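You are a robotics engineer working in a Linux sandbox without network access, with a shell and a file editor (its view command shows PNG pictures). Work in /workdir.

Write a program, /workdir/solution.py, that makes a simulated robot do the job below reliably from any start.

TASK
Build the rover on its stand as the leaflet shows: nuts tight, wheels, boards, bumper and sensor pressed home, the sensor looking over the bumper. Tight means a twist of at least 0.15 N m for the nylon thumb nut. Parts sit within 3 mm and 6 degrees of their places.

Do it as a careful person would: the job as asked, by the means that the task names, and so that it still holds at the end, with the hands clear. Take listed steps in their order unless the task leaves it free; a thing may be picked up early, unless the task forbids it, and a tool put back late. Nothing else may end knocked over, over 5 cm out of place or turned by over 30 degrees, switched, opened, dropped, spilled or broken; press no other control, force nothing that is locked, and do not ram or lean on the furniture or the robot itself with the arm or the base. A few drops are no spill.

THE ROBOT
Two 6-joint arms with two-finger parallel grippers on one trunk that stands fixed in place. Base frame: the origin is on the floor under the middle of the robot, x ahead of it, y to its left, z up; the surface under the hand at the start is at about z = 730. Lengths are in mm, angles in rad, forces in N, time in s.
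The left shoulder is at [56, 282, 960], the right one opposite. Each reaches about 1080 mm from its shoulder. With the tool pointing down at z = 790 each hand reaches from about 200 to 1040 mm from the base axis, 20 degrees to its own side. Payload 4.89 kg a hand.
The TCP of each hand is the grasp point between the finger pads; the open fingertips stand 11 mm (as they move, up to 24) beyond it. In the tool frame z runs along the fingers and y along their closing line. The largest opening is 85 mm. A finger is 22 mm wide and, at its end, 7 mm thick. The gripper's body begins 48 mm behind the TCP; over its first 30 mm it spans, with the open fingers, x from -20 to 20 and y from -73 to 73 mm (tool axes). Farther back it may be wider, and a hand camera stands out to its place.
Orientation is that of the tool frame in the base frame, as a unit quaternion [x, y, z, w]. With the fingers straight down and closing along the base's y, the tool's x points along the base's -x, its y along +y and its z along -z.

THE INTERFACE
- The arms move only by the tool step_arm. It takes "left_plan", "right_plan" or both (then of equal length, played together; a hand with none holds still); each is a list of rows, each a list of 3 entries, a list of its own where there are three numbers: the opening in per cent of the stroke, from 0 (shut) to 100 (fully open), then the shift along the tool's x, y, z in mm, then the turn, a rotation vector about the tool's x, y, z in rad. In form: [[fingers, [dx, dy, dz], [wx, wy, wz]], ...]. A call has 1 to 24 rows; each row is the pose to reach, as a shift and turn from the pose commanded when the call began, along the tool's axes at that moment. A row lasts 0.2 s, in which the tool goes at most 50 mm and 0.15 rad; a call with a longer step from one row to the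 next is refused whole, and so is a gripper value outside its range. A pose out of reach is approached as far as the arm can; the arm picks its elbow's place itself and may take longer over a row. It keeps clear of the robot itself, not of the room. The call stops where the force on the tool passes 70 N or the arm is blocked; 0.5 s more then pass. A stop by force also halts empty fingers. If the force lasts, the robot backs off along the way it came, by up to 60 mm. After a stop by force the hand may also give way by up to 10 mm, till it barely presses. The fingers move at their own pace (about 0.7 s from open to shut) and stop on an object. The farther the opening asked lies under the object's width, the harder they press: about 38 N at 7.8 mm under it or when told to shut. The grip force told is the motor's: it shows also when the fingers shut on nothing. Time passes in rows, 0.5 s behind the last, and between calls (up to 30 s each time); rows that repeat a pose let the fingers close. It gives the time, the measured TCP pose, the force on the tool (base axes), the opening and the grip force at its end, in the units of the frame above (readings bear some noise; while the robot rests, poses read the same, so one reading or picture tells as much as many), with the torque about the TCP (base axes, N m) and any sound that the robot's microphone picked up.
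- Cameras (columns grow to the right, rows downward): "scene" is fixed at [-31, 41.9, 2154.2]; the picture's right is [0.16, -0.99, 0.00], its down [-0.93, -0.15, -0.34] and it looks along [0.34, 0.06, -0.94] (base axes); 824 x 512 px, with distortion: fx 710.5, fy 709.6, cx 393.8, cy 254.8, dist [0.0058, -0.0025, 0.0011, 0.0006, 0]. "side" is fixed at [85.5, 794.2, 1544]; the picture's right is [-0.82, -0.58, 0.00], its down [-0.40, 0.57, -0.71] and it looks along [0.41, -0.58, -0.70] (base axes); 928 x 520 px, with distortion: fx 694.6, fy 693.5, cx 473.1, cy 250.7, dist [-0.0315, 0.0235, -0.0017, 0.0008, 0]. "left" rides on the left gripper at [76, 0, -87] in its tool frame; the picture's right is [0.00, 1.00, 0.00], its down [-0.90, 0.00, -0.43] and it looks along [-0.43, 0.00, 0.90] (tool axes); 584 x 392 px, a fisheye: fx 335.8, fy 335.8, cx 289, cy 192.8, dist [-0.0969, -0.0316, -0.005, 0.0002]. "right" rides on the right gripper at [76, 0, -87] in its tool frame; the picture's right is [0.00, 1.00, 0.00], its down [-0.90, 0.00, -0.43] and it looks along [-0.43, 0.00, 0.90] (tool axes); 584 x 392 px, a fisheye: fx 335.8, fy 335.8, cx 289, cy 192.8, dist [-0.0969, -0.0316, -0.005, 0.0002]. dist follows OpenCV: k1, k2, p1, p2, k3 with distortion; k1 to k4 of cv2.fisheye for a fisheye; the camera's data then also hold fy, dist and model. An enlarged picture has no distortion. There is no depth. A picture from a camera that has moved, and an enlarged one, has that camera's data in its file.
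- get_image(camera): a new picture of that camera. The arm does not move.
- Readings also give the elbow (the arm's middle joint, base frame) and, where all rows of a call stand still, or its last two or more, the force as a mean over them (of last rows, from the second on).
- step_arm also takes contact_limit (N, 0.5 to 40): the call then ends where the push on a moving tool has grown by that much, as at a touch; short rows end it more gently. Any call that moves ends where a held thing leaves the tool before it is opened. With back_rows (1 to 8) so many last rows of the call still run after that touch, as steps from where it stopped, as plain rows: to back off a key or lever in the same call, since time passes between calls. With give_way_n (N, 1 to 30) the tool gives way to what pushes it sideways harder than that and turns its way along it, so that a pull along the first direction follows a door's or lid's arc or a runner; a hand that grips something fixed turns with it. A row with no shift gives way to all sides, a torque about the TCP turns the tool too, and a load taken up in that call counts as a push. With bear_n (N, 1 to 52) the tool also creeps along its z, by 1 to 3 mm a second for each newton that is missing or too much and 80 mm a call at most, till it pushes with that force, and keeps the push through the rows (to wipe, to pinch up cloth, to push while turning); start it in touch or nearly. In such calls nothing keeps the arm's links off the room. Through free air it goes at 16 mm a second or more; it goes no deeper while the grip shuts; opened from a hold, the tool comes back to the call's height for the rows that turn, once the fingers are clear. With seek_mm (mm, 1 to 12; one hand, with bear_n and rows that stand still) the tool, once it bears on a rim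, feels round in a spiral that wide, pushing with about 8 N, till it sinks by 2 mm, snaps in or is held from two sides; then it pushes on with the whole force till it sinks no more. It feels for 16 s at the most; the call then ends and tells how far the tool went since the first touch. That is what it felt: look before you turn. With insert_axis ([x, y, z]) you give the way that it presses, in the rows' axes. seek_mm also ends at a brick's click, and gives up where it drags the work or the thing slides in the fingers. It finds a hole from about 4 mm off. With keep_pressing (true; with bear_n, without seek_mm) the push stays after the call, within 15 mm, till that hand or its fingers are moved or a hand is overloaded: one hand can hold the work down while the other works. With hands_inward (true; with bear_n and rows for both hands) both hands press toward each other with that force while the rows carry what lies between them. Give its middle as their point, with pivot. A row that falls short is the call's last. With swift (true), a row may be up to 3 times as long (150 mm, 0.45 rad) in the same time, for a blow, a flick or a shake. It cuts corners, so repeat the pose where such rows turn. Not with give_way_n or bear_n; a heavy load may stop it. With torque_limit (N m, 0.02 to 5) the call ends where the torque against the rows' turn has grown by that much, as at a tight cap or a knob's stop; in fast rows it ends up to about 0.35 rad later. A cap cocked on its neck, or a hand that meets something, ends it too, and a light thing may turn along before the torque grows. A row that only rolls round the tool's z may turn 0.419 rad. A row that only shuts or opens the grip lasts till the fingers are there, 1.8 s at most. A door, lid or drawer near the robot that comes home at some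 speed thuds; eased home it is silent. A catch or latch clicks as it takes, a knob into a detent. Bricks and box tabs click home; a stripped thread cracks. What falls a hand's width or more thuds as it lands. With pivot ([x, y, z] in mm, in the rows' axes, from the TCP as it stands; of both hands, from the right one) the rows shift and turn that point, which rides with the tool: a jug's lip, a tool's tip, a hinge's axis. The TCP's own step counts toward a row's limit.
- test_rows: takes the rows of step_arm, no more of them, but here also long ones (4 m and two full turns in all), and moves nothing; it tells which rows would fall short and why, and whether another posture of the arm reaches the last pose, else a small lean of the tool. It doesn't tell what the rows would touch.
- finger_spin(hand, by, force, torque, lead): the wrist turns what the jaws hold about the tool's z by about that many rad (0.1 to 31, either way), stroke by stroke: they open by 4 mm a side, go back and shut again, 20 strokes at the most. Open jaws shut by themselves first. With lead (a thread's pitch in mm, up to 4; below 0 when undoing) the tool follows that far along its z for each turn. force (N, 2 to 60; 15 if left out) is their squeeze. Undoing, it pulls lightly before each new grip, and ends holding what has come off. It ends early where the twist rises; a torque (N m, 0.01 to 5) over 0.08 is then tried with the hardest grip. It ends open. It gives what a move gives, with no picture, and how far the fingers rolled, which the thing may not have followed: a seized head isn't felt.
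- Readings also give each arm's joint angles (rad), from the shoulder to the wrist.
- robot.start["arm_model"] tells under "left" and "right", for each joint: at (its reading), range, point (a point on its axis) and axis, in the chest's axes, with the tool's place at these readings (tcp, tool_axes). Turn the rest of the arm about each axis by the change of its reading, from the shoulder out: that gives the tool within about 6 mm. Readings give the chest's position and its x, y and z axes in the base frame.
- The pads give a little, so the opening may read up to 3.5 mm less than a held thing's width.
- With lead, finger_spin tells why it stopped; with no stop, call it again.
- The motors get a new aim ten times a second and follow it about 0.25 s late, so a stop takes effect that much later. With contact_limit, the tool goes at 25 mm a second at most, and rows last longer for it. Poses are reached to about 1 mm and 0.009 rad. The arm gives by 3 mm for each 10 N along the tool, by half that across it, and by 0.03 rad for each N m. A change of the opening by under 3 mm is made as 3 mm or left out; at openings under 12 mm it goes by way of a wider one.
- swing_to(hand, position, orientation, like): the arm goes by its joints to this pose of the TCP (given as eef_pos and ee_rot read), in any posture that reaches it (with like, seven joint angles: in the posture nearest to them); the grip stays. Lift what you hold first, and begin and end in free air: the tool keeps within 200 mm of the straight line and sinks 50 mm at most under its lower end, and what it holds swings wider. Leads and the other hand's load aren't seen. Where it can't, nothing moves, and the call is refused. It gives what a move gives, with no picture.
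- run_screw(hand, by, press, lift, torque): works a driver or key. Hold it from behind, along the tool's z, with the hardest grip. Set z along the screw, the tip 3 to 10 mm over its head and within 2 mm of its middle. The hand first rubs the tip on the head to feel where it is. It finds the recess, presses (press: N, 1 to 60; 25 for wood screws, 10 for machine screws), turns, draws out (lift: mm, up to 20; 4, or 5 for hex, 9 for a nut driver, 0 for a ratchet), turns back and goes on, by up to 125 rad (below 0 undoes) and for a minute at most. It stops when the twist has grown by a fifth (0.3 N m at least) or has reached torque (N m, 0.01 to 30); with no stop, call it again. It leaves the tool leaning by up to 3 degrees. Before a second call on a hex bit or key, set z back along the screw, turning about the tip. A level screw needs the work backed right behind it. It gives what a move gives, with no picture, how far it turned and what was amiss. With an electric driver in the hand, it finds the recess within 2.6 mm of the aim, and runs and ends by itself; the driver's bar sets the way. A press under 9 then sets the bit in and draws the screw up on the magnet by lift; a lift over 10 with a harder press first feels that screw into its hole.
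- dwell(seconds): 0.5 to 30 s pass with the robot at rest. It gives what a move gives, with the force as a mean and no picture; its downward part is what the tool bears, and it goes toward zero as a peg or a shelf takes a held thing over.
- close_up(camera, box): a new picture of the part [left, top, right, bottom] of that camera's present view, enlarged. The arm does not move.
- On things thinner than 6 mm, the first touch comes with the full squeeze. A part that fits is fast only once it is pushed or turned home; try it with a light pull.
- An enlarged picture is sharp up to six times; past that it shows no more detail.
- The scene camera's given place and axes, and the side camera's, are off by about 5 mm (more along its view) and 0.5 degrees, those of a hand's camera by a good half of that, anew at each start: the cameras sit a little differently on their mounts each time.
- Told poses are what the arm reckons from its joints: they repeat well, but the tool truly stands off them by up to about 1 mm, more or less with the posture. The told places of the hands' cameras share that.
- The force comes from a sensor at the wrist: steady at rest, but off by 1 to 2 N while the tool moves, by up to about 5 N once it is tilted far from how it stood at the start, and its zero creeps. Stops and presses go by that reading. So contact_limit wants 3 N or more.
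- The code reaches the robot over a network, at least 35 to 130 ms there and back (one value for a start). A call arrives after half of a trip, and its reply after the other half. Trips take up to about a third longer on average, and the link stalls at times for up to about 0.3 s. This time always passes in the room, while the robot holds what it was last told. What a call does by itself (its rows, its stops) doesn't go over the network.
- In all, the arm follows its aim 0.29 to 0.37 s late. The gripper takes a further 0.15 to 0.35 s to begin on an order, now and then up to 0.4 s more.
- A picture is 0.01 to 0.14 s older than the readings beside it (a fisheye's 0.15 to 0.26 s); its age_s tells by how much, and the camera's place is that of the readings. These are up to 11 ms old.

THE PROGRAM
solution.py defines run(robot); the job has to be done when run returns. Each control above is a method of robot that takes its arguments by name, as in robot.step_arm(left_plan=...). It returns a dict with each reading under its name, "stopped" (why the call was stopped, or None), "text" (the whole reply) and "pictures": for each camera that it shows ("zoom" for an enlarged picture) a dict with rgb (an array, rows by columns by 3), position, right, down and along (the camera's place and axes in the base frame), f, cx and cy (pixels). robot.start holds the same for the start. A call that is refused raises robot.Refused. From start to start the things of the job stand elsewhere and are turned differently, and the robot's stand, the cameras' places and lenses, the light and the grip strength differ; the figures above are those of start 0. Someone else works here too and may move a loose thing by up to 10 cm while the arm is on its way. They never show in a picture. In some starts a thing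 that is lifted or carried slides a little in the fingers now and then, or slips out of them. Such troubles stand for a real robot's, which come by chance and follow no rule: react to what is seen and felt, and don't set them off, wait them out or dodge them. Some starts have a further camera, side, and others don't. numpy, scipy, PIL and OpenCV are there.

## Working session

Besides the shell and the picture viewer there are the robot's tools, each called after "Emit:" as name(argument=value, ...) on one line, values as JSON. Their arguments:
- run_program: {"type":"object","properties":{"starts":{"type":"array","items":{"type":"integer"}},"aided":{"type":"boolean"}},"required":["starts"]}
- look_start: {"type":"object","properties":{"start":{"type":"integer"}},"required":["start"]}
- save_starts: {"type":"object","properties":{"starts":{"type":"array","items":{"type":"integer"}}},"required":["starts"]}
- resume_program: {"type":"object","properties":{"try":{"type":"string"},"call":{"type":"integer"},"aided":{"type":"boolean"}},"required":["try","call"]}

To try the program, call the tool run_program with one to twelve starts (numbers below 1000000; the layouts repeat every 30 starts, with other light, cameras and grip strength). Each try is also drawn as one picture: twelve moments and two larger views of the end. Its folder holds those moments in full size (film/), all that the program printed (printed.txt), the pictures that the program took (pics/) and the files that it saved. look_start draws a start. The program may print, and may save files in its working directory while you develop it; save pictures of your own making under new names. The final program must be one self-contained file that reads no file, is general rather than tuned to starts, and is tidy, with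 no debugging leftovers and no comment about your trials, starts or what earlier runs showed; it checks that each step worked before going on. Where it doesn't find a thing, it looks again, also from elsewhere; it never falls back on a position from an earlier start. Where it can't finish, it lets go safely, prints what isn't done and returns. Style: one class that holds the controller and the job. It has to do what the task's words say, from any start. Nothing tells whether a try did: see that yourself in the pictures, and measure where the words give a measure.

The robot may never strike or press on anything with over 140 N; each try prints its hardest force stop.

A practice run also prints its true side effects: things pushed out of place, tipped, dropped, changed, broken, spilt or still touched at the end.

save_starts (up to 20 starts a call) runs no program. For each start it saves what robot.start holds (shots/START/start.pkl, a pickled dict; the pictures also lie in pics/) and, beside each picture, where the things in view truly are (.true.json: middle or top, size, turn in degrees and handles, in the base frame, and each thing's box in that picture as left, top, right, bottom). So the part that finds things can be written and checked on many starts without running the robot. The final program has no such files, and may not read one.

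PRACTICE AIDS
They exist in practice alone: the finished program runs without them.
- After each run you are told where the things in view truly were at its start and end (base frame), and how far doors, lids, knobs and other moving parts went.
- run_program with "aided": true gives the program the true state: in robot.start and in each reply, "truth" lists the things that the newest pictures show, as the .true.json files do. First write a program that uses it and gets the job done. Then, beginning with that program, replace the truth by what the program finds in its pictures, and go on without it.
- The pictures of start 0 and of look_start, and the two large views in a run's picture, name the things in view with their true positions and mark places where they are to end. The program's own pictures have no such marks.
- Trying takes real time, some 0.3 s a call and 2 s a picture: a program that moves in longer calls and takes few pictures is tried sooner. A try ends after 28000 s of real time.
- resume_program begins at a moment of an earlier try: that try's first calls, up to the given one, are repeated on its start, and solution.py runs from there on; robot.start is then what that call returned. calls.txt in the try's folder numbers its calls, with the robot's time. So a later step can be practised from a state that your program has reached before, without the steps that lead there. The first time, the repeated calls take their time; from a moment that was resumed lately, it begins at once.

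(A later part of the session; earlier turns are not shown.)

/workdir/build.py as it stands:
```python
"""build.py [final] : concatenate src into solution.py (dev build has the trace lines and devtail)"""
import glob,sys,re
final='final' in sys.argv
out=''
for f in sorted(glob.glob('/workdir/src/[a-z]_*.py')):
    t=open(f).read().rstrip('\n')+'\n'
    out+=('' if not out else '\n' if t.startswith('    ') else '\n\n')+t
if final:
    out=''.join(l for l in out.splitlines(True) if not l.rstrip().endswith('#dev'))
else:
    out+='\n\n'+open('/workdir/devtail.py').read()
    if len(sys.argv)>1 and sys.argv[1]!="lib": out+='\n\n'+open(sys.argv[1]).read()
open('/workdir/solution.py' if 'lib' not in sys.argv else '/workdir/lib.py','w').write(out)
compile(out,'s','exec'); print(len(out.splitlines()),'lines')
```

```bash
cd /workdir; cat src/j_plan.py src/k_handle.py
```

```text
    # ------------------------------------------------------------ choosing a hand and a grasp

    def holding(self, side, thing, poses, push=-EZ, lean=90.0, among=slice(None)):
        """For each grasp, the least awkward of these poses to hold a thing at: its cost, the pose, the fingers' room."""
        options, poses = grasps(thing.part), np.array(poses)
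        tools = (poses[:, None] @ options.tools[among]).reshape(-1, 4, 4)
        leans = np.degrees(np.arccos(np.clip(tools[:, :3, 2] @ push, -1, 1)))
        costs, rooms, fair = np.full(len(tools), np.inf), np.zeros(len(tools)), leans < lean
        widths = np.tile(options.widths[among], len(poses))
        costs[fair], rooms[fair] = strain(side, self.relief(but=thing), tools[fair], widths[fair])
        costs += (leans / 50) ** 2 + np.maximum(0, SIDES[side] * (self.bench[1, 3] - tools[:, 1, 3])) / 500
        costs, rooms = costs.reshape(len(poses), -1), rooms.reshape(len(poses), -1)
        best = costs.argmin(0), np.arange(costs.shape[1])
        return Record(costs=costs[best], poses=poses[best[0]], rooms=rooms[best])

    def fittings(self, thing, spots):
        """For each hand and each of these places, how the thing can be held there."""
        return [(side, spot, self.holding(side, thing, shifted(goal_of(spot), -spot.early * push_of(spot)) @ thing.part.turns,
                                          push_of(spot), spot.lean))
                for side in SIDES for spot in spots if SIDES[side] * push_of(spot)[1] < 0.5]

    def transfer(self, side, thing, taking, leaving, spot=None, among=None):
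        """The best way to take a thing from where it is to where it is wanted, in one hold."""
        options = grasps(thing.part)
        among = np.arange(len(options.costs)) if among is None else among
        costs = options.costs[among] + taking.costs[among] + leaving.costs
        i = costs.argmin()
        return Record(cost=costs[i], hand=self.hands[side], thing=thing, spot=spot, grasp=options.tools[among[i]],
                      width=options.widths[among[i]], start=taking.poses[among[i]], end=leaving.poses[i],
                      room=taking.rooms[among[i]], end_room=leaving.rooms[i])

    def free_spots(self, thing):
        """A few clear places on the mat, away from the rover, to put a thing down."""
        cells = np.stack(np.meshgrid(*(np.arange(0, n, 4) for n in MAP_SIZE), [0], indexing="ij"), -1)[:, :, 0]
        mat = self.bench[2, 3] - STAND_HEIGHT
        points = cells + np.r_[MAP_CORNER, mat]
        x, y, _ = np.moveaxis(place(inverse(self.bench), points), 2, 0)
        clear = (np.abs(self.relief(but=thing)[2][::4, ::4] - mat) < 0.5) & ((np.abs(y) > 128) | (x > 125))
        room = 4 * cv2.distanceTransform(clear.astype(np.uint8), cv2.DIST_L2, 5)
        merit = np.where(room > 0.8 * thing.part.body.radius + 6,
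                         np.minimum(room, 75) - np.abs(y) / 25 - np.maximum(0, -x) / 8, -np.inf)
        spots = []
        for side in (1, -1, 1, -1):
            on_side = np.where(side * y > 0, merit, -np.inf)
            if np.isfinite(on_side.max()):
                spots.append(points[np.unravel_index(on_side.argmax(), merit.shape)])
                merit[np.linalg.norm(points - spots[-1], axis=2) < 90] = -np.inf
        return spots

    def resting_poses(self, thing, rests):
        """Poses on free spots of the mat, in these attitudes turned every way."""
        part = thing.part
        ends = [frame(axes=turn(EZ, yaw) @ rest) for rest in rests for yaw in range(0, 360, 30)]
        return np.array([shifted(end, spot - np.r_[place(end, part.body.middle)[:2], lowest(part, end)])
                         for spot in self.free_spots(thing) for end in ends]).reshape(-1, 4, 4)

    def clearing(self, thing):
        """The best way to lay a thing, as it is, on a free spot."""
        plans, ends = [Record(cost=np.inf)], self.resting_poses(thing, [levelled(thing.part, thing.pose)[0][:3, :3]])
        for side in SIDES:
            taking = self.holding(side, thing, thing.pose @ thing.part.turns)
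            among = shortlist(thing.part, taking.costs)
            if len(among) and len(ends):
                plans.append(self.transfer(side, thing, taking, self.holding(side, thing, ends, among=among), among=among))
        return min(plans, key=lambda plan: plan.cost)

    def shifting(self, thing, takings, fittings):
        """The best way to put a thing down elsewhere on the mat, with an eye to the holds that have to follow."""
        part, costs = thing.part, grasps(thing.part).costs
        ends = self.resting_poses(thing, part.rests)
        wanted = [EZ] if part is WHEEL else [goal_of(spot)[2, :3] for _, spot, _ in fittings]
        ready = [end for end in ends if min(angle(up, end[2, :3]) for up in wanted) < 10][:24:3]
        firsts, seconds = {}, []
        for side in SIDES if ready else ():
            firsts[side] = shortlist(part, takings[side].costs)
            direct = [fitting.costs for other, _, fitting in fittings if other == side] + [costs + np.inf]
            for onward in (np.min(direct, 0), self.holding(side, thing, ready).costs + 6):
                among = shortlist(part, onward)
                seconds.append((side, among, (costs + onward)[among]))
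        best = Record(cost=np.inf)
        for end in ends:
            plan = min((self.transfer(side, thing, takings[side], self.holding(side, thing, [end], among=among), among=among)
                        for side, among in firsts.items() if len(among)), key=lambda plan: plan.cost, default=best)
            if plan.cost < best.cost:
                later = 20.0
                for side, among, onward in seconds:
                    if onward.min(initial=np.inf) < min(later, best.cost - plan.cost):
                        later = min(later, np.min(onward + self.holding(side, thing, [end], among=among).costs))
                plan.cost += later
                best = min(best, plan, key=lambda plan: plan.cost)
        return best

    def plan(self, things, spots):
        """The best next move toward filling one of these places with one of these things."""
        plans, known = [], []
        for thing in things:
            fittings = self.fittings(thing, spots)
            takings = {side: self.holding(side, thing, thing.pose @ thing.part.turns) for side in SIDES}
            plans += [self.transfer(side, thing, takings[side], fitting, spot) for side, spot, fitting in fittings]
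            known.append((thing, takings, fittings))
        if min(plan.cost for plan in plans) > 5.5:
            plans += [self.shifting(*entry) for entry in known]
        return min(plans, key=lambda plan: plan.cost)
    # ------------------------------------------------------------ picking up and putting down

    def pick(self, plan):
        """Take a thing as planned, after a last look from just above it."""
        hand, thing, name = plan.hand, plan.thing, plan.thing.part.name
        trace("PLAN", name, hand.side, "cost", plan.cost, "w", plan.width, "rooms", plan.room, plan.end_room, "spot" if plan.spot else "shift", plan.end[:3, 3], "z", (plan.start @ plan.grasp)[:3, 2], (plan.end @ plan.grasp)[:3, 2], "tip", place(plan.grasp, (0, 0, fingertip(plan.width))))  #dev
        thing.pose = plan.start
        grasp = thing.pose @ plan.grasp
        up = way_up(grasp)
        hand.fingers = min(100.0, 100 * (plan.width + 2 * (LEAST_GAP + plan.room - 1)) / STROKE)
        self.travel(hand, shifted(grasp, HOVER * up))
        self.settle(hand)
        view = self.look(hand, middle_of(thing), thing.part.body.radius + 15)
        self.refit(thing, [view] + thing.views)
        thing.pose = untwisted(thing.part, thing.pose, plan.start)
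        share = edge_share(thing.part.body, thing.pose, [view], self.bodies(but=thing))
        trace("hover", name, thing.match, share, show(plan.start, thing.pose))  #dev
        if share < 0.7 * SEEN or np.any(apart(thing.pose, plan.start) > np.array([4, 8])):
            raise Trouble(f"the {name} isn't where it was")
        self.move(hand, self.aimed(hand, thing.pose @ plan.grasp), stride=5, contact_limit=8)
        self.set_fingers(hand, 0)
        trace("gripped", self.opening(hand), plan.width, self.told[hand.side + "_grip_force"], self.told[hand.side + "_ft_force"])  #dev
        if not -4.5 < self.opening(hand) - plan.width < 2.5:
            self.set_fingers(hand, plan.width + 2 * LEAST_GAP)
            raise Trouble(f"the fingers didn't close on the {name}")
        middle = thing.part.body.middle
        hand.load, hand.width, hand.grip = thing, self.opening(hand), inverse(self.tool(hand)) @ thing.pose
        hand.grip[1, 3] += place(inverse(plan.grasp), middle)[1] - place(hand.grip, middle)[1]
        self.forget(thing)
        self.move(hand, shifted(hand.aim, HOVER * up))

    def aimed(self, hand, target, share=0.5):
        """What to command so that the tool, which stands a little off its aim, comes to this pose."""
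        return nudged(target, share * step_between(self.tool(hand), hand.aim))

    def sight_load(self, hand, view):
        """Find how the held thing sits in the fingers; it may have slid."""
        if not self.holds(hand):
            raise Trouble("the load slipped out of the fingers")
        part, tool, pads = hand.load.part, view.tool, frame((0, 0, fingertip(hand.width) - 6))
        expected, tries = tool @ hand.grip, []
        slides = sorted(itertools.product((-4, 0, 4), (0, 4, 9), (-20, 0, 20)), key=np.linalg.norm)
        for spread, (x, z, degrees) in [(HELD_FAST, (0, 0, 0))] + [(HELD_LOOSELY, slide) for slide in slides]:
            guess = tool @ pads @ frame((x, 0, z), turn(EY, degrees)) @ inverse(pads) @ hand.grip
            pose = fit(part.body, guess, [view], (2.5, 1.5, 1, 0.7, 0.5, 0.4), (), spread, axes=tool[:3, :3])
            pose = untwisted(part, pose, expected)
            doubt = 0.03 * bool(tries) + np.sum(apart(expected, pose) / np.array([80, 300]))
            tries.append((edge_share(part.body, pose, [view]) - doubt, -len(tries), pose))
            if len(tries) > 1 and max(tries)[0] > 0.7:
                break
        pose = max(tries)[2]
        trace("load", max(tries)[0], -max(tries)[1], len(tries), show(hand.grip, inverse(tool) @ pose))  #dev
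        hand.grip = inverse(tool) @ pose

    def release(self, hand, room):
        """Let go of the held thing where it is."""
        thing, hand.load = hand.load, None
        thing.pose, thing.views = self.tool(hand) @ hand.grip, []
        self.things.append(thing)
        self.set_fingers(hand, hand.width + 2 + 2 * (LEAST_GAP + max(room, 1) - 1))

    def withdraw(self, hand):
        """Take the hand out from among things: back along the way it pushed, if it did, and up."""
        if hand.way_in is not None:
            self.move(hand, shifted(hand.aim, -20 * hand.way_in))
            hand.way_in = None
        self.move(hand, shifted(hand.aim, HOVER * way_up(hand.aim)))

    def set_down(self, hand, end, room):
        """Put the held thing on the mat, at this pose."""
        body = hand.load.part.body
        self.travel(hand, shifted(end, HOVER * EZ) @ inverse(hand.grip))
        self.settle(hand)
        self.sight_load(hand, self.look(hand, place(self.tool(hand) @ hand.grip, body.middle), body.radius + 15))
        self.move(hand, shifted(end, HOVER * EZ) @ inverse(hand.grip))
        self.move(hand, shifted(end, 5 * EZ) @ inverse(hand.grip), stride=5, contact_limit=8)
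        self.feel(hand, -7 * EZ, 4)
        self.release(hand, room)
        self.withdraw(hand)

    def put_away(self, hand):
        """Put the held thing down on a free spot, whichever way it can rest in the present hold."""
        ends = self.resting_poses(hand.load, hand.load.part.rests + [DOWN @ hand.grip[:3, :3]])
        costs, rooms = strain(hand.side, self.relief(), ends @ inverse(hand.grip), np.full(len(ends), hand.width))
        costs += [levelled(hand.load.part, end)[1] / 3 for end in ends]
        if not np.isfinite(costs).any():
            raise Trouble(f"there is no place to put the {hand.load.part.name} down")
        self.set_down(hand, ends[costs.argmin()], rooms[costs.argmin()])

    # ------------------------------------------------------------ fitting parts

    def feel(self, hand, shift, force):
        """Go slowly till the hand meets something; gives whether it did."""
        stopped = self.glide(hand, shifted(hand.aim, shift), 1.6, contact_limit=force)
        return bool(stopped)

    def press(self, hand, way, force, seconds=1.6, **options):
        """Bear on what the hand meets along this direction."""
        self.play(hand, [hand.aim] * round(5 * seconds), bear_n=force, insert_axis=(way @ hand.aim[:3, :3]).tolist(),
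                  **options)

    def press_home(self, hand, way, forces):
        """Press harder and harder till something snaps or the hand slides on; then take the push off."""
        start = self.tool(hand)[:3, 3]
        for force in forces:
            self.press(hand, way, max(3.0, force - hand.idle_force @ way))
            trace("pressed", force, self.heard, (self.tool(hand)[:3, 3] - start) @ way, self.told[hand.side + "_ft_force"] - hand.idle_force)  #dev
            if "snap" in self.heard or (self.tool(hand)[:3, 3] - start) @ way > 8:
                break
        here = self.tool(hand)
        hand.aim = shifted(here, GIVE * force * (way + (way @ here[:3, 2]) * here[:3, 2]))
        self.play(hand, [here] * 2)

    def hold_down(self, hand):
        """Bear on the battery with shut fingers, so that the stand doesn't slide under a push from the side."""
        tips = self.chassis.pose @ frame((0, 0, BATTERY.body.high[2] + fingertip(0)), turn(EZ, 180) @ DOWN)
        hand.fingers = 0.0
        self.travel(hand, shifted(tips, 50 * EZ), alone=False)
        self.move(hand, shifted(tips, 8 * EZ))
        self.press(hand, -EZ, 35, 2, keep_pressing=True)
        hand.way_in = -EZ
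        trace("holding", show(self.tool(hand), tips), self.told[hand.side + "_ft_force"])  #dev

    def tool_for(self, hand, spot, way_round, short):
        """The tool's pose at which the held thing stands this far short of its place."""
        return shifted(goal_of(spot) @ way_round, -short * push_of(spot)) @ inverse(hand.grip)

    def line_up(self, hand, spot, way_round):
        """Bring the held thing, by sight, to just short of its place."""
        body = spot.part.body
        for short in (spot.depth + 5, spot.depth + 1.5):
            self.settle(hand)
            middle = (place(self.tool(hand) @ hand.grip, body.middle) + place(goal_of(spot), body.middle)) / 2
            view = self.look(hand, middle, max(55, body.radius + 25))
            self.sight_load(hand, view)
            self.sight_rover([view], spot.host.thing, [(body, view.tool @ hand.grip)])
            trace("off", show(self.tool(hand), self.tool_for(hand, spot, way_round, 0)))  #dev
            if not self.has_room(hand, self.tool_for(hand, spot, way_round, spot.early + 2)):
                raise Trouble(f"the {spot.part.name} has slid too far in the fingers")
            hand.idle_force = np.array(self.told[hand.side + "_ft_force"])
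            self.move(hand, self.aimed(hand, self.tool_for(hand, spot, way_round, short), 1))
            hand.way_in = push_of(spot)

    def enter(self, hand, spot, way_round):
        """Lead the lined-up thing past the rim of its place; gives whether it went in."""
        def short():
            return (self.tool_for(hand, spot, way_round, 0)[:3, 3] - self.tool(hand)[:3, 3]) @ push

        push, enough = push_of(spot), max(3.0, spot.early - 0.9)
        self.feel(hand, push * (spot.depth + 3), 3.5 if spot.early else 5)
        trace("in", short(), show(self.tool(hand), self.tool_for(hand, spot, way_round, 0)), self.told[hand.side + "_ft_force"] - hand.idle_force)  #dev
        for force, options in ((7, {}), (12, {"seek_mm": 2})):
            if short() > enough and not self.heard:
                self.press(hand, push, max(3.0, force - hand.idle_force @ push), **options)
                trace("sought", force, short(), show(self.tool(hand), self.tool_for(hand, spot, way_round, 0)), self.told[hand.side + "_ft_force"] - hand.idle_force)  #dev
        return short() <= enough + 0.5 or "snap" in self.heard

    def poke(self, hand, spot):
        """Press a part home with the tips of the shut fingers."""
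        push, body = push_of(spot), spot.part.body
        aside = 3.0 if spot.part is BUMPER else 0.0
        top = 100 * (1 - cast(body, np.array([aside, 0, 100]), np.array([[aside, 0, 0]]))[0][0])
        tips = surface(finger_prisms(0), 1) @ hand.aim[:3, :3].T
        foremost = tips[tips @ push > np.max(tips @ push) - 0.3].mean(0)
        touch = frame(place(goal_of(spot), (aside, 0, top)) - foremost, hand.aim[:3, :3])
        self.move(hand, shifted(hand.aim, -push * max(0, 25 + (hand.aim[:3, 3] - touch[:3, 3]) @ push)))
        self.set_fingers(hand, 0)
        self.move(hand, shifted(touch, -25 * push))
        self.settle(hand)
        self.move(hand, self.aimed(hand, shifted(touch, -push * (spot.depth + 3)), 1))
        hand.way_in = push
        self.feel(hand, push * (spot.depth + 5), 5)
        trace("poke", show(self.tool(hand), touch))  #dev
        self.press_home(hand, push, (28, 36))
        self.withdraw(hand)

    def nut_height(self, hand, spot):
        """How far the nut on this stud is seen to stand above the deck."""
        self.settle(hand)
        view = self.look(hand, place(goal_of(spot), NUT.body.middle), 55)
        self.sight_rover([view], spot.host.thing)
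        poses = [fit(NUT.body, shifted(goal_of(spot), height * EZ), [view], (1.5, 1, 0.7, 0.5), spread=ON_STUD)
                 for height in range(0, 9, 2)]
        shares = [edge_share(NUT.body, pose, [view]) for pose in poses]
        trace("nut", np.array(shares), np.array([p[2, 3] - goal_of(spot)[2, 3] for p in poses]))  #dev
        if max(shares) < 0.7 * SEEN:
            raise Trouble("the nut isn't on its stud")
        return poses[np.argmax(shares)][2, 3] - goal_of(spot)[2, 3]

    def tighten(self, hand, spot):
        """Run the nut down its stud till it is tight, with the fingertips high enough to pass over the sockets."""
        stopped = None
        for _ in range(7):
            if self.nut_height(hand, spot) < 1.5 and stopped:
                return
            axes = aligning(hand.aim[:3, 2], -EZ) @ hand.aim[:3, :3]
            tips = frame(place(goal_of(spot), (0, 0, NUT_GRIP_HEIGHT + fingertip(2 * NUT.body.high[0]))), axes)
            self.move(hand, self.aimed(hand, tips, 1))
            reply = self.ask("finger_spin", hand=hand.side, by=12.5, torque=NUT_TORQUE, lead=NUT_PITCH)
            hand.aim, hand.fingers, stopped = self.tool(hand), 100 * self.opening(hand) / STROKE, reply["stopped"]
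            trace("spun", show(self.tool(hand), tips), self.opening(hand))  #dev
        raise Trouble("the nut doesn't come tight")

    def seated(self, hand, thing, spot, slack=0.0):
        """Whether the thing is seen in its place, or within `slack` mm more of it; if not at once, from closer by."""
        part, views = thing.part, []
        for toward in (None, (-0.3, 0.4, 1), (-0.3, -0.4, 1)):
            middle = place(goal_of(spot), part.body.middle)
            if toward:
                self.go_to_see(hand, middle, toward - 0.5 * push_of(spot) * [1, 1, 0], 230)
            self.settle(hand)
            views.append(self.look(hand, middle, max(55, part.body.radius + 25)))
            self.sight_rover(views[-1:], spot.host.thing)
            goal = untwisted(part, min(goal_of(spot) @ part.turns, key=lambda pose: apart(pose, thing.pose)[1]), thing.pose)
            others = self.bodies(but=thing)
            poses = [fit(part.body, start, views, (2, 1.5, 1, 0.7, 0.5), others, spread)
                     for start, spread in ((goal, IN_PLACE), (goal, ROUGHLY), (thing.pose, ROUGHLY))]
            shares = [edge_share(part.body, pose, views, others) for pose in poses] + np.array([0.06, 0, 0])
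            thing.pose = untwisted(part, poses[shares.argmax()], goal)
            trace("check", part.name, shares, show(goal, thing.pose))  #dev
            if shares.max() > SEEN and np.all(apart(goal, thing.pose) < np.array([2.2 + slack, 4 + slack])):
                thing.pose = thing.pose if slack else goal
                return True
        if shares.max() < SEEN:
            self.forget(thing)
            self.lost = part, middle
        return False

    def insert(self, plan):
        """Put the held thing into its place, make it fast there, and see that it is."""
        hand, thing, spot, push = plan.hand, plan.thing, plan.spot, push_of(plan.spot)
        way_round = inverse(goal_of(spot)) @ shifted(plan.end, spot.early * push)
        self.travel(hand, self.tool_for(hand, spot, way_round, spot.depth + 20))
        if spot.part is WHEEL:
            self.hold_down(self.other(hand))
        self.heard = ""
        for _ in range(3):
            self.line_up(hand, spot, way_round)
            if self.enter(hand, spot, way_round):
                break
            self.move(hand, self.tool_for(hand, spot, way_round, spot.depth + 12))
        else:
            raise Trouble(f"the {spot.part.name} doesn't go in")
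        self.press_home(hand, push, (18, 23, 28) if spot.snaps and not spot.early else (3,) if spot.early else (8,))
        self.release(hand, plan.end_room)
        hand.way_in = None
        if spot.part is NUT:
            self.tighten(hand, spot)
        self.withdraw(hand)
        for _ in range(2):
            if spot.snaps and "snap" not in self.heard and self.seated(hand, thing, spot, spot.depth):
                self.travel(hand, shifted(self.tool_for(hand, spot, way_round, spot.early), HOVER * EZ), alone=False)
                self.poke(hand, spot)
        if spot.part is WHEEL:
            self.withdraw(self.other(hand))
        if "snap" in self.heard or spot.part is NUT:
            thing.pose = goal_of(spot) @ way_round
        elif spot.snaps or not self.seated(hand, thing, spot):
            raise Trouble(f"the {spot.part.name} isn't home")
        thing.fitted, spot.thing = True, thing
```

```bash
cd /workdir; cat src/l_job.py
```

```text
    # ------------------------------------------------------------ the job

    def advance(self, spots):
        """One move toward filling one of these places: the part goes in, or is laid so that it can."""
        part = spots[0].part
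        self.seek(part)
        plan = self.plan(self.loose(part), spots)
        thing = plan.thing if np.isfinite(plan.cost) else self.loose(part)[0]
        self.inspect(thing, plan.hand if np.isfinite(plan.cost) else self.nearer_hand(middle_of(thing)))
        plan = self.plan([thing], spots)
        if not np.isfinite(plan.cost):
            raise Trouble(f"there is no way to hold the {part.name}")
        self.pick(plan)
        if plan.spot:
            self.insert(plan)
        else:
            self.set_down(plan.hand, plan.end, plan.end_room)

    def in_the_way(self, thing):
        """Whether a loose thing lies where the wheels have to go, or would be hemmed in by them."""
        x, y, z = place(inverse(self.chassis.pose) @ thing.pose, thing.part.body.hull).T
        return np.any((np.abs(x) < 120) & (np.abs(y) < np.where(z > 13 - STAND_HEIGHT, 125, 92)))

    def move_aside(self, thing):
        self.inspect(thing, self.nearer_hand(middle_of(thing)))
        plan = self.clearing(thing)
        if np.isfinite(plan.cost):
            self.pick(plan)
            self.set_down(plan.hand, plan.end, plan.end_room)
        else:
            thing.stays = True

    def recover(self):
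        """After a trouble: both hands clear and empty, and the rover found again."""
        for hand in sorted(self.hands.values(), key=lambda hand: hand.load is None):
            self.settle(hand)
            if not self.holds(hand) and hand.way_in is None and 5 < self.opening(hand) and hand.fingers == 0:
                self.set_fingers(hand, self.opening(hand) + 2 * LEAST_GAP)
            if hand.aim[2, 3] < TABLE + 200:
                self.withdraw(hand)
        for hand in self.hands.values():
            if hand.load:
                self.put_away(hand)
        if self.steps and self.rover_in_doubt:
            self.find_rover(min(self.hands.values(), key=lambda hand: apart(hand.aim, self.bench)[0]))

    def attempt(self, action, *arguments):
        """Try one action, and clear up first if the last one went wrong; gives whether it worked."""
        try:
            if self.upset:
                self.recover()
                self.upset = False
            else:
                action(*arguments)
                return True
        except (Trouble, self.robot.Refused) as trouble:
            print(f"Trouble: {trouble}")
            trace("TROUBLE", trouble)  #dev
            self.upset, self.troubles = True, self.troubles + 1
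            if self.troubles > MOST_TROUBLES:
                raise GivingUp("too much has gone wrong") from trouble
        return False

    def do_step(self, spots):
        """Fill all places of one step of the leaflet."""
        self.troubles = 0
        for _ in range(8 * len(spots) + 2 * MOST_TROUBLES):
            empty = [spot for spot in spots if spot.thing is None]
            if not empty:
                return
            hindering = [thing for thing in self.things if spots[0].part is WHEEL and thing.part is not WHEEL
                         and not thing.fitted and not thing.stays and self.in_the_way(thing)]
            if hindering:
                self.attempt(self.move_aside, hindering[0])
            else:
                self.attempt(self.advance, empty)
            checkpoint(self, "move")  #dev
        raise GivingUp(f"the {spots[0].part.name} can't be brought into its place")

    def look_over(self):
        """A last look at the rover from both sides; parts that don't show in their places count as not done."""
        views = []
        for hand in self.hands.values():
            middle = place(self.chassis.pose, (0, 0, 25))
            self.go_to_see(hand, middle, (-0.35, 0.6 * SIDES[hand.side], 1), 270)
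            views.append(self.look(hand, middle, 135))
        self.sight_rover(views)
        for spot in itertools.chain(*self.steps[2:]):
            thing, others = spot.thing, self.bodies(but=spot.thing)
            pose = fit(spot.part.body, thing.pose, views, (1.5, 1, 0.7), others, IN_PLACE)
            trace("last", spot.part.name, edge_share(spot.part.body, pose, views, others), show(thing.pose, pose))  #dev
            if edge_share(spot.part.body, pose, views, others) < 0.7 * SEEN:
                spot.thing = None

    def finish(self):
        """Leave the table with empty hands."""
        self.troubles = 0
        while not self.attempt(lambda: [self.park(hand) for hand in self.hands.values()]):
            pass

    def build(self):
        try:
            for stage in (self.locate, self.survey, self.take_stock):
                while not self.attempt(stage):
                    pass
            checkpoint(self, "survey")  #dev
            self.assemble()
        except GivingUp as reason:
            print(f"Stopped: {reason}")
        with contextlib.suppress(GivingUp):
            self.finish()
        undone = [spot.part.name for spot in itertools.chain(*self.steps) if spot.thing is None]
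        print("The rover is built." if self.steps and not undone else f"Not done: {', '.join(undone) or 'everything'}")

    def assemble(self):
        for spots in self.steps:
            self.do_step(spots)
        while not self.attempt(self.look_over):
            pass


def run(robot):
    RoverBuilder(robot).build()
```

```bash
cd /workdir; python3 build.py; python3 build.py lib
```

```text
2034 lines
2034 lines
```

Emit:
run_program(starts=[16,17,18,19])

```text
start 16: the program ran to its end; ended at 3906 s after 1308 calls; force stops 1, the hardest at 70 N; side effects: none; picture: runs/018_start16/film.png
truly, at the start (base frame, mm): battery pack middle [638.0, -149.0, 751.0], turned -32.0 degrees; gear motor middle [578.0, 199.0, 757.0], turned 89.0 degrees; gear motor middle [581.0, 301.0, 757.0], turned 72.0 degrees; gear motor middle [816.0, 418.0, 746.0], turned 51.0 degrees; gear motor middle [705.0, 406.0, 753.0], turned 104.0 degrees; top deck middle [741.0, 213.0, 749.0], turned -143.0 degrees; head servo middle [841.0, 78.0, 758.0], turned 125.0 degrees; rover wheel middle [718.0, -138.0, 751.0], turned -10.0 degrees; rover wheel middle [636.0, -352.0, 751.0], turned -66.0 degrees; rover wheel middle [815.0, -141.0, 751.0], turned 101.0 degrees; rover wheel middle [777.0, -222.0, 751.0], turned -3.0 degrees; nylon thumb nut middle [902.0, 269.0, 737.0], turned 143.0 degrees; nylon thumb nut middle [532.0, 121.0, 737.0], turned -92.0 degrees; drive controller middle [806.0, -335.0, 748.0], turned -90.0 degrees; motor driver board middle [840.0, -247.0, 752.0], turned 2.0 degrees; remote receiver middle [888.0, -322.0, 739.0], turned 180.0 degrees
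truly, at the end (base frame, mm): battery pack middle [739.0, -21.0, 784.0], turned 89.0 degrees; gear motor middle [697.0, 32.0, 785.0], turned -1.0 degrees; gear motor middle [783.0, 31.0, 785.0], turned 180.0 degrees; gear motor middle [695.0, -73.0, 785.0], turned 0.0 degrees; gear motor middle [781.0, -74.0, 785.0], turned 179.0 degrees; top deck middle [738.0, -21.0, 805.0], turned -91.0 degrees; head servo middle [698.0, -21.0, 817.0], turned -91.0 degrees; rover wheel middle [676.0, 49.0, 785.0], turned -1.0 degrees; rover wheel middle [804.0, 47.0, 785.0], turned 180.0 degrees; rover wheel middle [802.0, -91.0, 785.0], turned 179.0 degrees; rover wheel middle [674.0, -89.0, 785.0], turned 180.0 degrees; nylon thumb nut middle [667.0, -20.0, 807.0], turned 144.0 degrees; nylon thumb nut middle [811.0, -22.0, 807.0], turned 39.0 degrees; drive controller middle [742.0, -21.0, 806.0], turned -91.0 degrees; motor driver board middle [783.0, 8.0, 811.0], turned -91.0 degrees; remote receiver middle [785.0, -53.0, 809.0], turned -90.0 degrees
Trouble: the wheel isn't where it was
Trouble: the wheel has been moved
Trouble: the nut doesn't go in
Trouble: the nut slipped out of the fingers
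Trouble: the nut doesn't go in
Trouble: the nut slipped out of the fingers
Trouble: the nut doesn't come tight
Trouble: the nut doesn't come tight
Trouble: the nut isn't on its stud
Trouble: the nut doesn't come tight
The rover is built.

start 17: the program ran to its end; ended at 1477 s after 811 calls; force stops 0; side effects: rover deck is still touched; rover nut1 is still touched; picture: runs/018_start17/film.png
truly, at the start (base frame, mm): battery pack middle [437.0, -90.0, 751.0], turned 98.0 degrees; gear motor middle [731.0, 336.0, 754.0], turned 152.0 degrees; gear motor middle [670.0, 406.0, 757.0], turned 92.0 degrees; gear motor middle [435.0, 463.0, 746.0], turned 179.0 degrees; gear motor middle [427.0, 281.0, 757.0], turned -94.0 degrees; top deck middle [581.0, 308.0, 749.0], turned -174.0 degrees; head servo middle [463.0, 185.0, 758.0], turned -112.0 degrees; rover wheel middle [473.0, -190.0, 751.0], turned -90.0 degrees; rover wheel middle [679.0, -107.0, 751.0], turned 166.0 degrees; rover wheel middle [565.0, -190.0, 751.0], turned -90.0 degrees; rover wheel middle [585.0, -266.0, 751.0], turned 1.0 degrees; nylon thumb nut middle [402.0, 378.0, 748.0], turned -57.0 degrees; nylon thumb nut middle [562.0, 147.0, 748.0], turned 111.0 degrees; drive controller middle [451.0, -277.0, 748.0], turned -103.0 degrees; motor driver board middle [748.0, -302.0, 741.0], turned -44.0 degrees; remote receiver middle [710.0, -241.0, 750.0], turned -133.0 degrees
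truly, at the end (base frame, mm): battery pack middle [639.0, -256.0, 755.0], turned 51.0 degrees; gear motor middle [638.0, -322.0, 764.0], turned 141.0 degrees; gear motor middle [726.0, -256.0, 765.0], turned 146.0 degrees; gear motor middle [636.0, -188.0, 767.0], turned -39.0 degrees; gear motor middle [572.0, -270.0, 756.0], turned -39.0 degrees; top deck middle [637.0, -256.0, 786.0], turned -128.0 degrees; head servo middle [463.0, 185.0, 758.0], turned -112.0 degrees; rover wheel middle [644.0, -348.0, 770.0], turned -156.0 degrees; rover wheel middle [630.0, -163.0, 770.0], turned 164.0 degrees; rover wheel middle [752.0, -254.0, 765.0], turned 146.0 degrees; rover wheel middle [512.0, -279.0, 769.0], turned 125.0 degrees; nylon thumb nut middle [402.0, 378.0, 748.0], turned -58.0 degrees; nylon thumb nut middle [583.0, -211.0, 784.0], turned 35.0 degrees; drive controller middle [451.0, -277.0, 748.0], turned -104.0 degrees; motor driver board middle [748.0, -302.0, 741.0], turned -44.0 degrees; remote receiver middle [733.0, -216.0, 746.0], turned -94.0 degrees

Trouble: the right arm was stopped (stopped in row 5 (right hand): the force on the tool changed by as much as was asked; the commanded pose now lies on the row's line, as far along as the tool got)
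Stopped: too much has gone wrong
Trouble: the right arm was stopped (stopped in row 5 (right hand): the force on the tool changed by as much as was asked; the commanded pose now lies on the row's line, as far along as the tool got)
Trouble: the right arm was stopped (stopped in row 5 (right hand): the force on the tool changed by as much as was asked; the commanded pose now lies on the row's line, as far along as the tool got)
Trouble: the right arm was stopped (stopped in row 5 (right hand): the force on the tool changed by as much as was asked; the commanded pose now lies on the row's line, as far along as the tool got)
Trouble: the right arm was stopped (stopped in row 5 (right hand): the force on the tool changed by as much as was asked; the commanded pose now lies on the row's line, as far along as the tool got)
Trouble: the right arm was stopped (stopped in row 5 (right hand): the force on the tool changed by as much as was asked; the commanded pose now lies on the row's line, as far along as the tool got)
Trouble: the right arm was stopped (stopped in row 5 (right hand): the force on the tool changed by as much as was asked; the commanded pose now lies on the row's line, as far along as the tool got)
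Trouble: the right arm was stopped (stopped in row 5 (right hand): the force on the tool changed by as much as was asked; the commanded pose now lies on the row's line, as far along as the tool got)
Trouble: the right arm was stopped (stopped in row 5 (right hand): the force on the tool changed by as much as was asked; the commanded pose now lies on the row's line, as far along as the tool got)
Trouble: the right arm was stopped (stopped in row 5 (right hand): the force on the tool changed by as much as was asked; the commanded pose now lies on the row's line, as far along as the tool got)
Trouble: the right arm was stopped (stopped in row 5 (right hand): the force on the tool changed by as much as was asked; the commanded pose now lies on the row's line, as far along as the tool got)
Trouble: the right arm was stopped (stopped in row 4 (right hand): the force on the tool changed by as much as was asked; the commanded pose now lies on the row's line, as far along as the tool got)
Not done: nut, nut, controller, receiver, motor driver, servo, sensor, bumper

start 18: the program ran to its end; ended at 1674 s after 733 calls; force stops 0; side effects: rover nut1 is still touched; picture: runs/018_start18/film.png
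truly, at the start (base frame, mm): battery pack middle [469.0, -23.0, 751.0], turned 17.0 degrees; gear motor middle [452.0, 303.0, 757.0], turned -175.0 degrees; gear motor middle [499.0, 401.0, 757.0], turned 133.0 degrees; gear motor middle [720.0, 364.0, 757.0], turned 71.0 degrees; gear motor middle [565.0, 459.0, 753.0], turned 90.0 degrees; top deck middle [658.0, 240.0, 749.0], turned -92.0 degrees; head servo middle [575.0, 134.0, 758.0], turned -3.0 degrees; rover wheel middle [510.0, -115.0, 751.0], turned 101.0 degrees; rover wheel middle [479.0, -299.0, 751.0], turned -76.0 degrees; rover wheel middle [713.0, -165.0, 751.0], turned -136.0 degrees; rover wheel middle [586.0, -270.0, 751.0], turned 56.0 degrees; nylon thumb nut middle [491.0, 246.0, 748.0], turned 5.0 degrees; nylon thumb nut middle [679.0, 147.0, 748.0], turned -42.0 degrees; drive controller middle [767.0, -290.0, 748.0], turned 73.0 degrees; motor driver board middle [686.0, -293.0, 752.0], turned -59.0 degrees; remote receiver middle [634.0, -114.0, 750.0], turned 177.0 degrees
truly, at the end (base frame, mm): battery pack middle [637.0, -277.0, 881.0], turned -156.0 degrees; gear motor middle [704.0, -295.0, 879.0], turned 114.0 degrees; gear motor middle [572.0, -258.0, 886.0], turned -66.0 degrees; gear motor middle [669.0, -216.0, 883.0], turned -67.0 degrees; gear motor middle [607.0, -337.0, 882.0], turned 114.0 degrees; top deck middle [639.0, -277.0, 902.0], turned -156.0 degrees; head servo middle [622.0, 315.0, 758.0], turned -119.0 degrees; rover wheel middle [600.0, -362.0, 882.0], turned -68.0 degrees; rover wheel middle [676.0, -190.0, 883.0], turned 118.0 degrees; rover wheel middle [549.0, -246.0, 887.0], turned -66.0 degrees; rover wheel middle [727.0, -307.0, 878.0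], turned 108.0 degrees; nylon thumb nut middle [668.0, -343.0, 901.0], turned -51.0 degrees; nylon thumb nut middle [610.0, -211.0, 913.0], turned 144.0 degrees; drive controller middle [783.0, -294.0, 738.0], turned 78.0 degrees; motor driver board middle [707.0, -355.0, 752.0], turned -67.0 degrees; remote receiver middle [634.0, -114.0, 750.0], turned 177.0 degrees
Trouble: the motor slipped out of the fingers
Trouble: the servo slipped out of the fingers
Trouble: the nut doesn't go in
Trouble: the nut doesn't go in
Trouble: the right arm was stopped (stopped in row 4 (right hand): the force on the tool changed by as much as was asked; the commanded pose now lies on the row's line, as far along as the tool got)
Trouble: the right arm was stopped (stopped in row 3 (right hand): the force on the tool changed by as much as was asked; the commanded pose now lies on the row's line, as far along as the tool got)
Trouble: the right arm was stopped (stopped in row 4 (right hand): the force on the tool changed by as much as was asked; the commanded pose now lies on the row's line, as far along as the tool got)
Trouble: the right arm was stopped (stopped in row 4 (right hand): the force on the tool changed by as much as was asked; the commanded pose now lies on the row's line, as far along as the tool got)
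Trouble: there is no place to put the nut down
Trouble: there is no place to put the nut down
Trouble: there is no place to put the nut down
Trouble: there is no place to put the nut down
Trouble: there is no place to put the nut down
Stopped: too much has gone wrong
Trouble: there is no place to put the nut down
Trouble: there is no place to put the nut down
Trouble: there is no place to put the nut down
Trouble: there is no place to put the nut down
Trouble: there is no place to put the nut down
Trouble: there is no place to put the nut down
Trouble: there is no place to put the nut down
Trouble: there is no place to put the nut down
Trouble: there is no place to put the nut down
Trouble: there is no place to put the nut down
Trouble: there is no place to put the nut down
Not done: nut, controller, receiver, motor driver, servo, sensor, bumper

start 19: the program ran to its end; ended at 1042 s after 555 calls; force stops 0; side effects: rover nut1 is still touched; picture: runs/018_start19/film.png
truly, at the start (base frame, mm): battery pack middle [475.0, -37.0, 751.0], turned 91.0 degrees; gear motor middle [783.0, 439.0, 753.0], turned -66.0 degrees; gear motor middle [537.0, 473.0, 757.0], turned -15.0 degrees; gear motor middle [449.0, 388.0, 757.0], turned 28.0 degrees; gear motor middle [540.0, 357.0, 757.0], turned 80.0 degrees; top deck middle [658.0, 290.0, 749.0], turned -92.0 degrees; head servo middle [648.0, 185.0, 758.0], turned 120.0 degrees; rover wheel middle [489.0, -123.0, 751.0], turned 149.0 degrees; rover wheel middle [507.0, -228.0, 751.0], turned -104.0 degrees; rover wheel middle [779.0, -223.0, 748.0], turned 62.0 degrees; rover wheel middle [654.0, -138.0, 751.0], turned -79.0 degrees; nylon thumb nut middle [454.0, 476.0, 748.0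], turned -177.0 degrees; nylon thumb nut middle [492.0, 171.0, 748.0], turned -156.0 degrees; drive controller middle [675.0, -238.0, 748.0], turned -42.0 degrees; motor driver board middle [742.0, -126.0, 752.0], turned -177.0 degrees; remote receiver middle [699.0, -37.0, 750.0], turned -18.0 degrees
truly, at the end (base frame, mm): battery pack middle [635.0, 94.0, 784.0], turned 96.0 degrees; gear motor middle [587.0, 141.0, 785.0], turned 6.0 degrees; gear motor middle [672.0, 150.0, 785.0], turned -174.0 degrees; gear motor middle [683.0, 46.0, 785.0], turned -174.0 degrees; gear motor middle [598.0, 37.0, 785.0], turned 7.0 degrees; top deck middle [636.0, 94.0, 805.0], turned -84.0 degrees; head servo middle [520.0, 401.0, 758.0], turned 121.0 degrees; rover wheel middle [564.0, 155.0, 785.0], turned 6.0 degrees; rover wheel middle [691.0, 169.0, 785.0], turned -173.0 degrees; rover wheel middle [579.0, 18.0, 785.0], turned 7.0 degrees; rover wheel middle [706.0, 31.0, 785.0], turned 6.0 degrees; nylon thumb nut middle [454.0, 476.0, 748.0], turned -177.0 degrees; nylon thumb nut middle [566.0, 86.0, 928.0], turned 55.0 degrees; drive controller middle [675.0, -238.0, 748.0], turned -42.0 degrees; motor driver board middle [742.0, -126.0, 752.0], turned -177.0 degrees; remote receiver middle [574.0, -104.0, 750.0], turned -19.0 degrees
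Trouble: the nut doesn't go in
Trouble: there is no place to put the nut down
Trouble: there is no place to put the nut down
Trouble: there is no place to put the nut down
Trouble: there is no place to put the nut down
Trouble: there is no place to put the nut down
Trouble: there is no place to put the nut down
Trouble: there is no place to put the nut down
Trouble: there is no place to put the nut down
Trouble: there is no place to put the nut down
Trouble: there is no place to put the nut down
Stopped: too much has gone wrong
Trouble: there is no place to put the nut down
Trouble: there is no place to put the nut down
Trouble: there is no place to put the nut down
Trouble: there is no place to put the nut down
Trouble: there is no place to put the nut down
Trouble: there is no place to put the nut down
Trouble: there is no place to put the nut down
Trouble: there is no place to put the nut down
Trouble: there is no place to put the nut down
Trouble: there is no place to put the nut down
Trouble: there is no place to put the nut down
Not done: nut, nut, controller, receiver, motor driver, servo, sensor, bumper
```

```bash
cd /workdir; for s in 19 17; do echo == $s; n=$(grep -n "PLAN nut" runs/018_start$s/trace.txt | head -1 | cut -d: -f1); tail -n +$n runs/018_start$s/trace.txt | cut -c1-260 | head -60; done
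```

```text
== 19
[471 912] PLAN nut left cost 0.00 w 22.60 rooms 4.00 4.00 spot [568.93  83.88 801.23] z [-0.  0. -1.] [-0. -0. -1.] tip [0.  0.  2.5]
[474 918] hover nut 0.71 0.73 [-0.01 -0.07 -0.    0.    0.    0.  ]
[476 923] gripped 22.70 22.60 36.50 [0.3, 0.4, 0.3]
[482 934] load 0.52 2 28 [-4.2   0.54 -0.5   0.04 -2.57  0.02]
[482 934] rover 0.91 [-0.31 -0.33 -0.79 -0.   -0.02 -0.42]
[482 934] off [  2.35   1.29 -29.91   0.67  -2.4   -0.46]
[485 938] load 0.76 10 11 [ 2.02  0.23 -1.42  0.06  1.54 -0.01]
[485 938] rover 0.92 [ 0.08 -0.05 -0.45 -0.   -0.02 -0.05]
[485 938] off [ -0.7    0.13 -16.42  -0.23   1.65  -0.05]
[487 943] in 9.02 [-0.3   0.43 -9.02 -0.24 -0.08 -0.06] [-0.5 -0.8  0.1]
[488 945] sought 7 4.72 [ 0.2   0.23 -4.72 -0.01 -0.05  0.06] [-5.6  1.1  7.9]
[489 951] STOP stopped in row 8 (left hand): it sank and bears again, or is held from two sides; the commanded pose is now th [2.89 1.02]
[489 951] sought 12 4.71 [ 3.   -0.47 -4.72 -0.32  0.48  0.87] [-1.8 -0.4  1.1]
[492 954] load 0.86 1 2 [ 0.43  0.04 -0.93 -0.01 -0.76  0.  ]
[492 954] rover 0.92 [-1.27  3.52  0.19 -0.   -0.    2.01]
[492 954] off [ -2.41   0.6  -21.96   0.31  -0.77   1.96]
[495 957] load 0.90 0 2 [-0.2  -0.2  -0.02 -0.    0.   -0.  ]
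[495 957] rover 0.94 [-0.07  0.35 -0.06 -0.01 -0.01  0.13]
[495 957] off [ -0.14   0.36 -14.34  -0.11  -0.14   0.35]
[497 961] in 5.54 [ 0.16  0.46 -5.54 -0.19  0.44 -0.12] [-0.6  0.   1.1]
[498 964] sought 7 5.54 [ 0.16  0.46 -5.54 -0.19  0.44 -0.12] [-2.   1.2  7.4]
[499 969] STOP stopped in row 8 (left hand): it sank and bears again, or is held from two sides; the commanded pose is now th [4.13 0.79]
[499 969] sought 12 5.13 [ 4.06  1.76 -5.14 -0.13  0.79  0.58] [-1.   0.1  0.7]
[502 972] load 0.89 0 2 [-0.11  0.09 -0.03 -0.   -0.01  0.  ]
[502 972] rover 0.93 [-2.24  3.41  0.06  0.   -0.    3.01]
[502 972] off [ -3.08  -0.23 -21.72  -0.16   0.19   3.02]
[505 975] load 0.92 0 2 [ 0.23 -0.12 -0.   -0.   -0.01  0.  ]
[505 975] rover 0.94 [ 0.21  0.26 -0.01 -0.   -0.01  0.2 ]
[505 975] off [  0.57   0.09 -14.15   0.32  -0.32   0.19]
[507 979] in 9.55 [-0.23 -0.01 -9.55 -0.12  0.19  0.19] [-0.6 -1.   0.8]
[508 982] sought 7 5.34 [ 0.77  0.29 -5.35 -0.14  0.3   0.19] [-6.1  1.4  7.6]
[509 988] STOP stopped in row 8 (left hand): it sank and bears again, or is held from two sides; the commanded pose is now th [2.11 0.49]
[509 988] sought 12 5.24 [ 2.87  0.49 -5.25 -0.1   0.77  0.08] [ 0.7 -0.1  0.8]
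[510 989] TROUBLE the nut doesn't go in
[510 989] CHECKPOINT move
[514 994] TROUBLE there is no place to put the nut down
[514 994] CHECKPOINT move
[517 998] TROUBLE there is no place to put the nut down
[517 998] CHECKPOINT move
[519 1000] TROUBLE there is no place to put the nut down
[519 1000] CHECKPOINT move
[521 1003] TROUBLE there is no place to put the nut down
[521 1003] CHECKPOINT move
[523 1005] TROUBLE there is no place to put the nut down
[523 1005] CHECKPOINT move
[525 1007] TROUBLE there is no place to put the nut down
[525 1007] CHECKPOINT move
[527 1010] TROUBLE there is no place to put the nut down
[527 1010] CHECKPOINT move
[529 1012] TROUBLE there is no place to put the nut down
[529 1012] CHECKPOINT move
[531 1014] TROUBLE there is no place to put the nut down
[531 1014] CHECKPOINT move
[533 1016] TROUBLE there is no place to put the nut down
[535 1019] TROUBLE there is no place to put the nut down
[537 1021] TROUBLE there is no place to put the nut down
[539 1023] TROUBLE there is no place to put the nut down
[541 1026] TROUBLE there is no place to put the nut down
[543 1028] TROUBLE there is no place to put the nut down
[545 1030] TROUBLE there is no place to put the nut down
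== 17
[341 624] PLAN nut left cost 0.16 w 22.60 rooms 4.00 4.00 shift [460.   268.   741.77] z [ 0.  0. -1.] [-0.  0. -1.] tip [0.  0.  2.5]
[345 632] hover nut 0.73 0.78 [-0.08  0.03 -0.    0.    0.    0.  ]
[347 636] gripped 22.00 22.60 38.20 [-0.7, 0.7, 1.0]
[351 643] load 0.91 0 2 [ 1.   -0.55  0.13 -0.    0.02 -0.  ]
[356 652] CHECKPOINT move
[360 665] PLAN wheel right cost 1.60 w 54.80 rooms 4.00 4.00 spot [526.43 -24.23 785.48] z [ 0.    0.5  -0.87] [ 0.13  0.87 -0.48] tip [1.8  0.   6.59]
[363 672] hover wheel 0.72 0.79 [ 0.13 -0.91 -0.   -0.   -0.    0.  ]
[365 677] gripped 56.20 54.80 38.60 [1.1, 0.8, -0.1]
[373 697] holding [ 1.41  0.69  1.04 -0.17  0.21  0.31] [-8.9, 4.8, 35.1]
[375 698] load 0.83 0 2 [-0.41 -0.38  0.43 -0.02  0.29  0.01]
[375 698] rover 0.75 [-0.02 -1.18 -0.33  0.01 -0.01  0.01]
[375 698] host 0.94 [ 0.17  0.19  0.01  0.02  0.03 -0.02]
[375 698] off [ 1.26 28.41  0.52  0.08  0.36  0.06]
[378 702] load 0.83 0 2 [-0.22  0.07  0.11 -0.01  0.06  0.01]
[378 702] rover 0.77 [ 0.03 -0.46  0.28  0.    0.    0.  ]
[378 702] host 0.96 [-0.12 -0.03 -0.01 -0.01  0.03  0.02]
[378 702] off [-0.43 14.23  0.95 -0.24 -0.08  0.05]
[380 707] in 1.03 [ 0.07  1.03  0.05  0.23 -0.16 -0.4 ] [ 0.6 -1.2  0.2]
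[381 709] pressed 18  2.50 [ -3.1 -15.8   1. ]
[382 712] pressed 23 snap 5.60 [ -3.2 -20.2   3.5]
[386 718] STOP None [14.81  0.  ]
[387 720] CHECKPOINT move
[391 734] PLAN wheel right cost 1.62 w 54.80 rooms 4.00 4.00 spot [654.45 -25.69 785.21] z [ 0.24 -0.44 -0.87] [ 0.13  0.87 -0.48] tip [-1.8   0.    6.59]
[394 741] hover wheel 0.79 0.83 [-0.66  0.66 -0.    0.    0.   -0.  ]
[396 747] gripped 54.70 54.80 38.70 [-1.8, -1.0, 2.1]
[403 762] holding [-0.09  0.14  1.08  0.18  0.2  -0.14] [-8.6, 5.4, 34.9]
[405 764] load 0.84 0 2 [-0.37 -0.04  0.29 -0.05  0.19  0.03]
[405 764] rover 0.77 [ 0.41  0.95 -0.38  0.03  0.02 -0.4 ]
[405 764] host 0.96 [ 0.3  -0.28  0.01  0.02 -0.02 -0.03]
[405 764] off [ 0.85 30.14 -0.22 -0.25  0.17 -0.37]
[408 768] load 0.84 0 2 [-0.22 -0.2   0.2   0.02  0.11 -0.01]
[408 768] rover 0.71 [ 0.08 -0.09 -0.21  0.02  0.01  0.  ]
[408 768] host 0.98 [-0.01 -0.08  0.01  0.04 -0.03 -0.  ]
[408 768] off [-0.38 14.11  0.3   0.22  0.05  0.15]
[410 772] in 8.51 [ 0.02  8.51 -1.    0.12  0.02  0.02] [-1.  -0.2 -0.8]
[411 774] sought 7 0.91 [-0.28  0.91 -1.2   0.09 -0.1   0.05] [-2.6 -5.8  1.6]
[412 776] pressed 18  2.10 [ -0.9 -17.1   3.5]
[413 779] pressed 23 snap 3.10 [ -1.9 -23.    4.1]
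[417 784] STOP None [15.1   0.11]
[418 786] CHECKPOINT move
[422 796] PLAN wheel left cost 1.87 w 54.80 rooms 4.00 4.00 spot [527.16  93.8  784.79] z [ 0.43  0.25 -0.87] [-0.13 -0.87 -0.48] tip [-1.8   0.    6.59]
[425 801] hover wheel 0.78 0.81 [-0.01  0.12 -0.   -0.    0.   -0.  ]
[427 806] gripped 55.40 54.80 38.50 [-1.1, 0.9, -0.2]
[434 825] holding [ 1.39 -1.76  0.29 -0.46 -0.   -0.3 ] [-8.5, -6.5, 34.2]
[436 826] load 0.82 0 2 [ 2.03 -0.54  0.17  0.05  0.17 -0.03]
[436 826] rover 0.75 [ 0.7   0.43  1.16 -0.    0.03  0.35]
[436 826] host 0.96 [ 0.16  0.31  0.01 -0.06 -0.08 -0.09]
[436 826] off [  0.41 -27.55  -1.27  -0.09  -0.23  -0.01]
[439 830] load 0.82 0 2 [-0.18  0.14 -0.12  0.05  0.1  -0.03]
[439 830] rover 0.79 [ 0.15  0.58  0.06 -0.   -0.    0.03]
[439 830] host 0.97 [-0.08  0.07  0.01 -0.03 -0.04 -0.03]
[439 830] off [ -0.55 -14.73   0.84   0.05   0.1    0.05]
[441 834] in 0.63 [-0.15 -0.63 -0.56 -0.    0.07 -0.01] [ 0.1  1.9 -0.8]
[442 837] pressed 18  2.80 [-2.6 16.2  0.9]
[443 839] pressed 23 snap 5.61 [-5.3 20.9  1.8]
[447 844] STOP None [15.5   0.26]
[448 846] CHECKPOINT move
[452 857] PLAN wheel left cost 2.05 w 54.80 rooms 4.00 4.00 spot [655.62  94.55 785.72] z [-0.48 -0.13 -0.87] [-0.13 -0.87 -0.48] tip [1.8  0.   6.59]
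[456 867] hover wheel 0.75 0.80 [-0.46 -0.42  0.   -0.   -0.   -0.  ]
[458 874] gripped 54.70 54.80 38.60 [-1.6, 0.8, 1.6]
```

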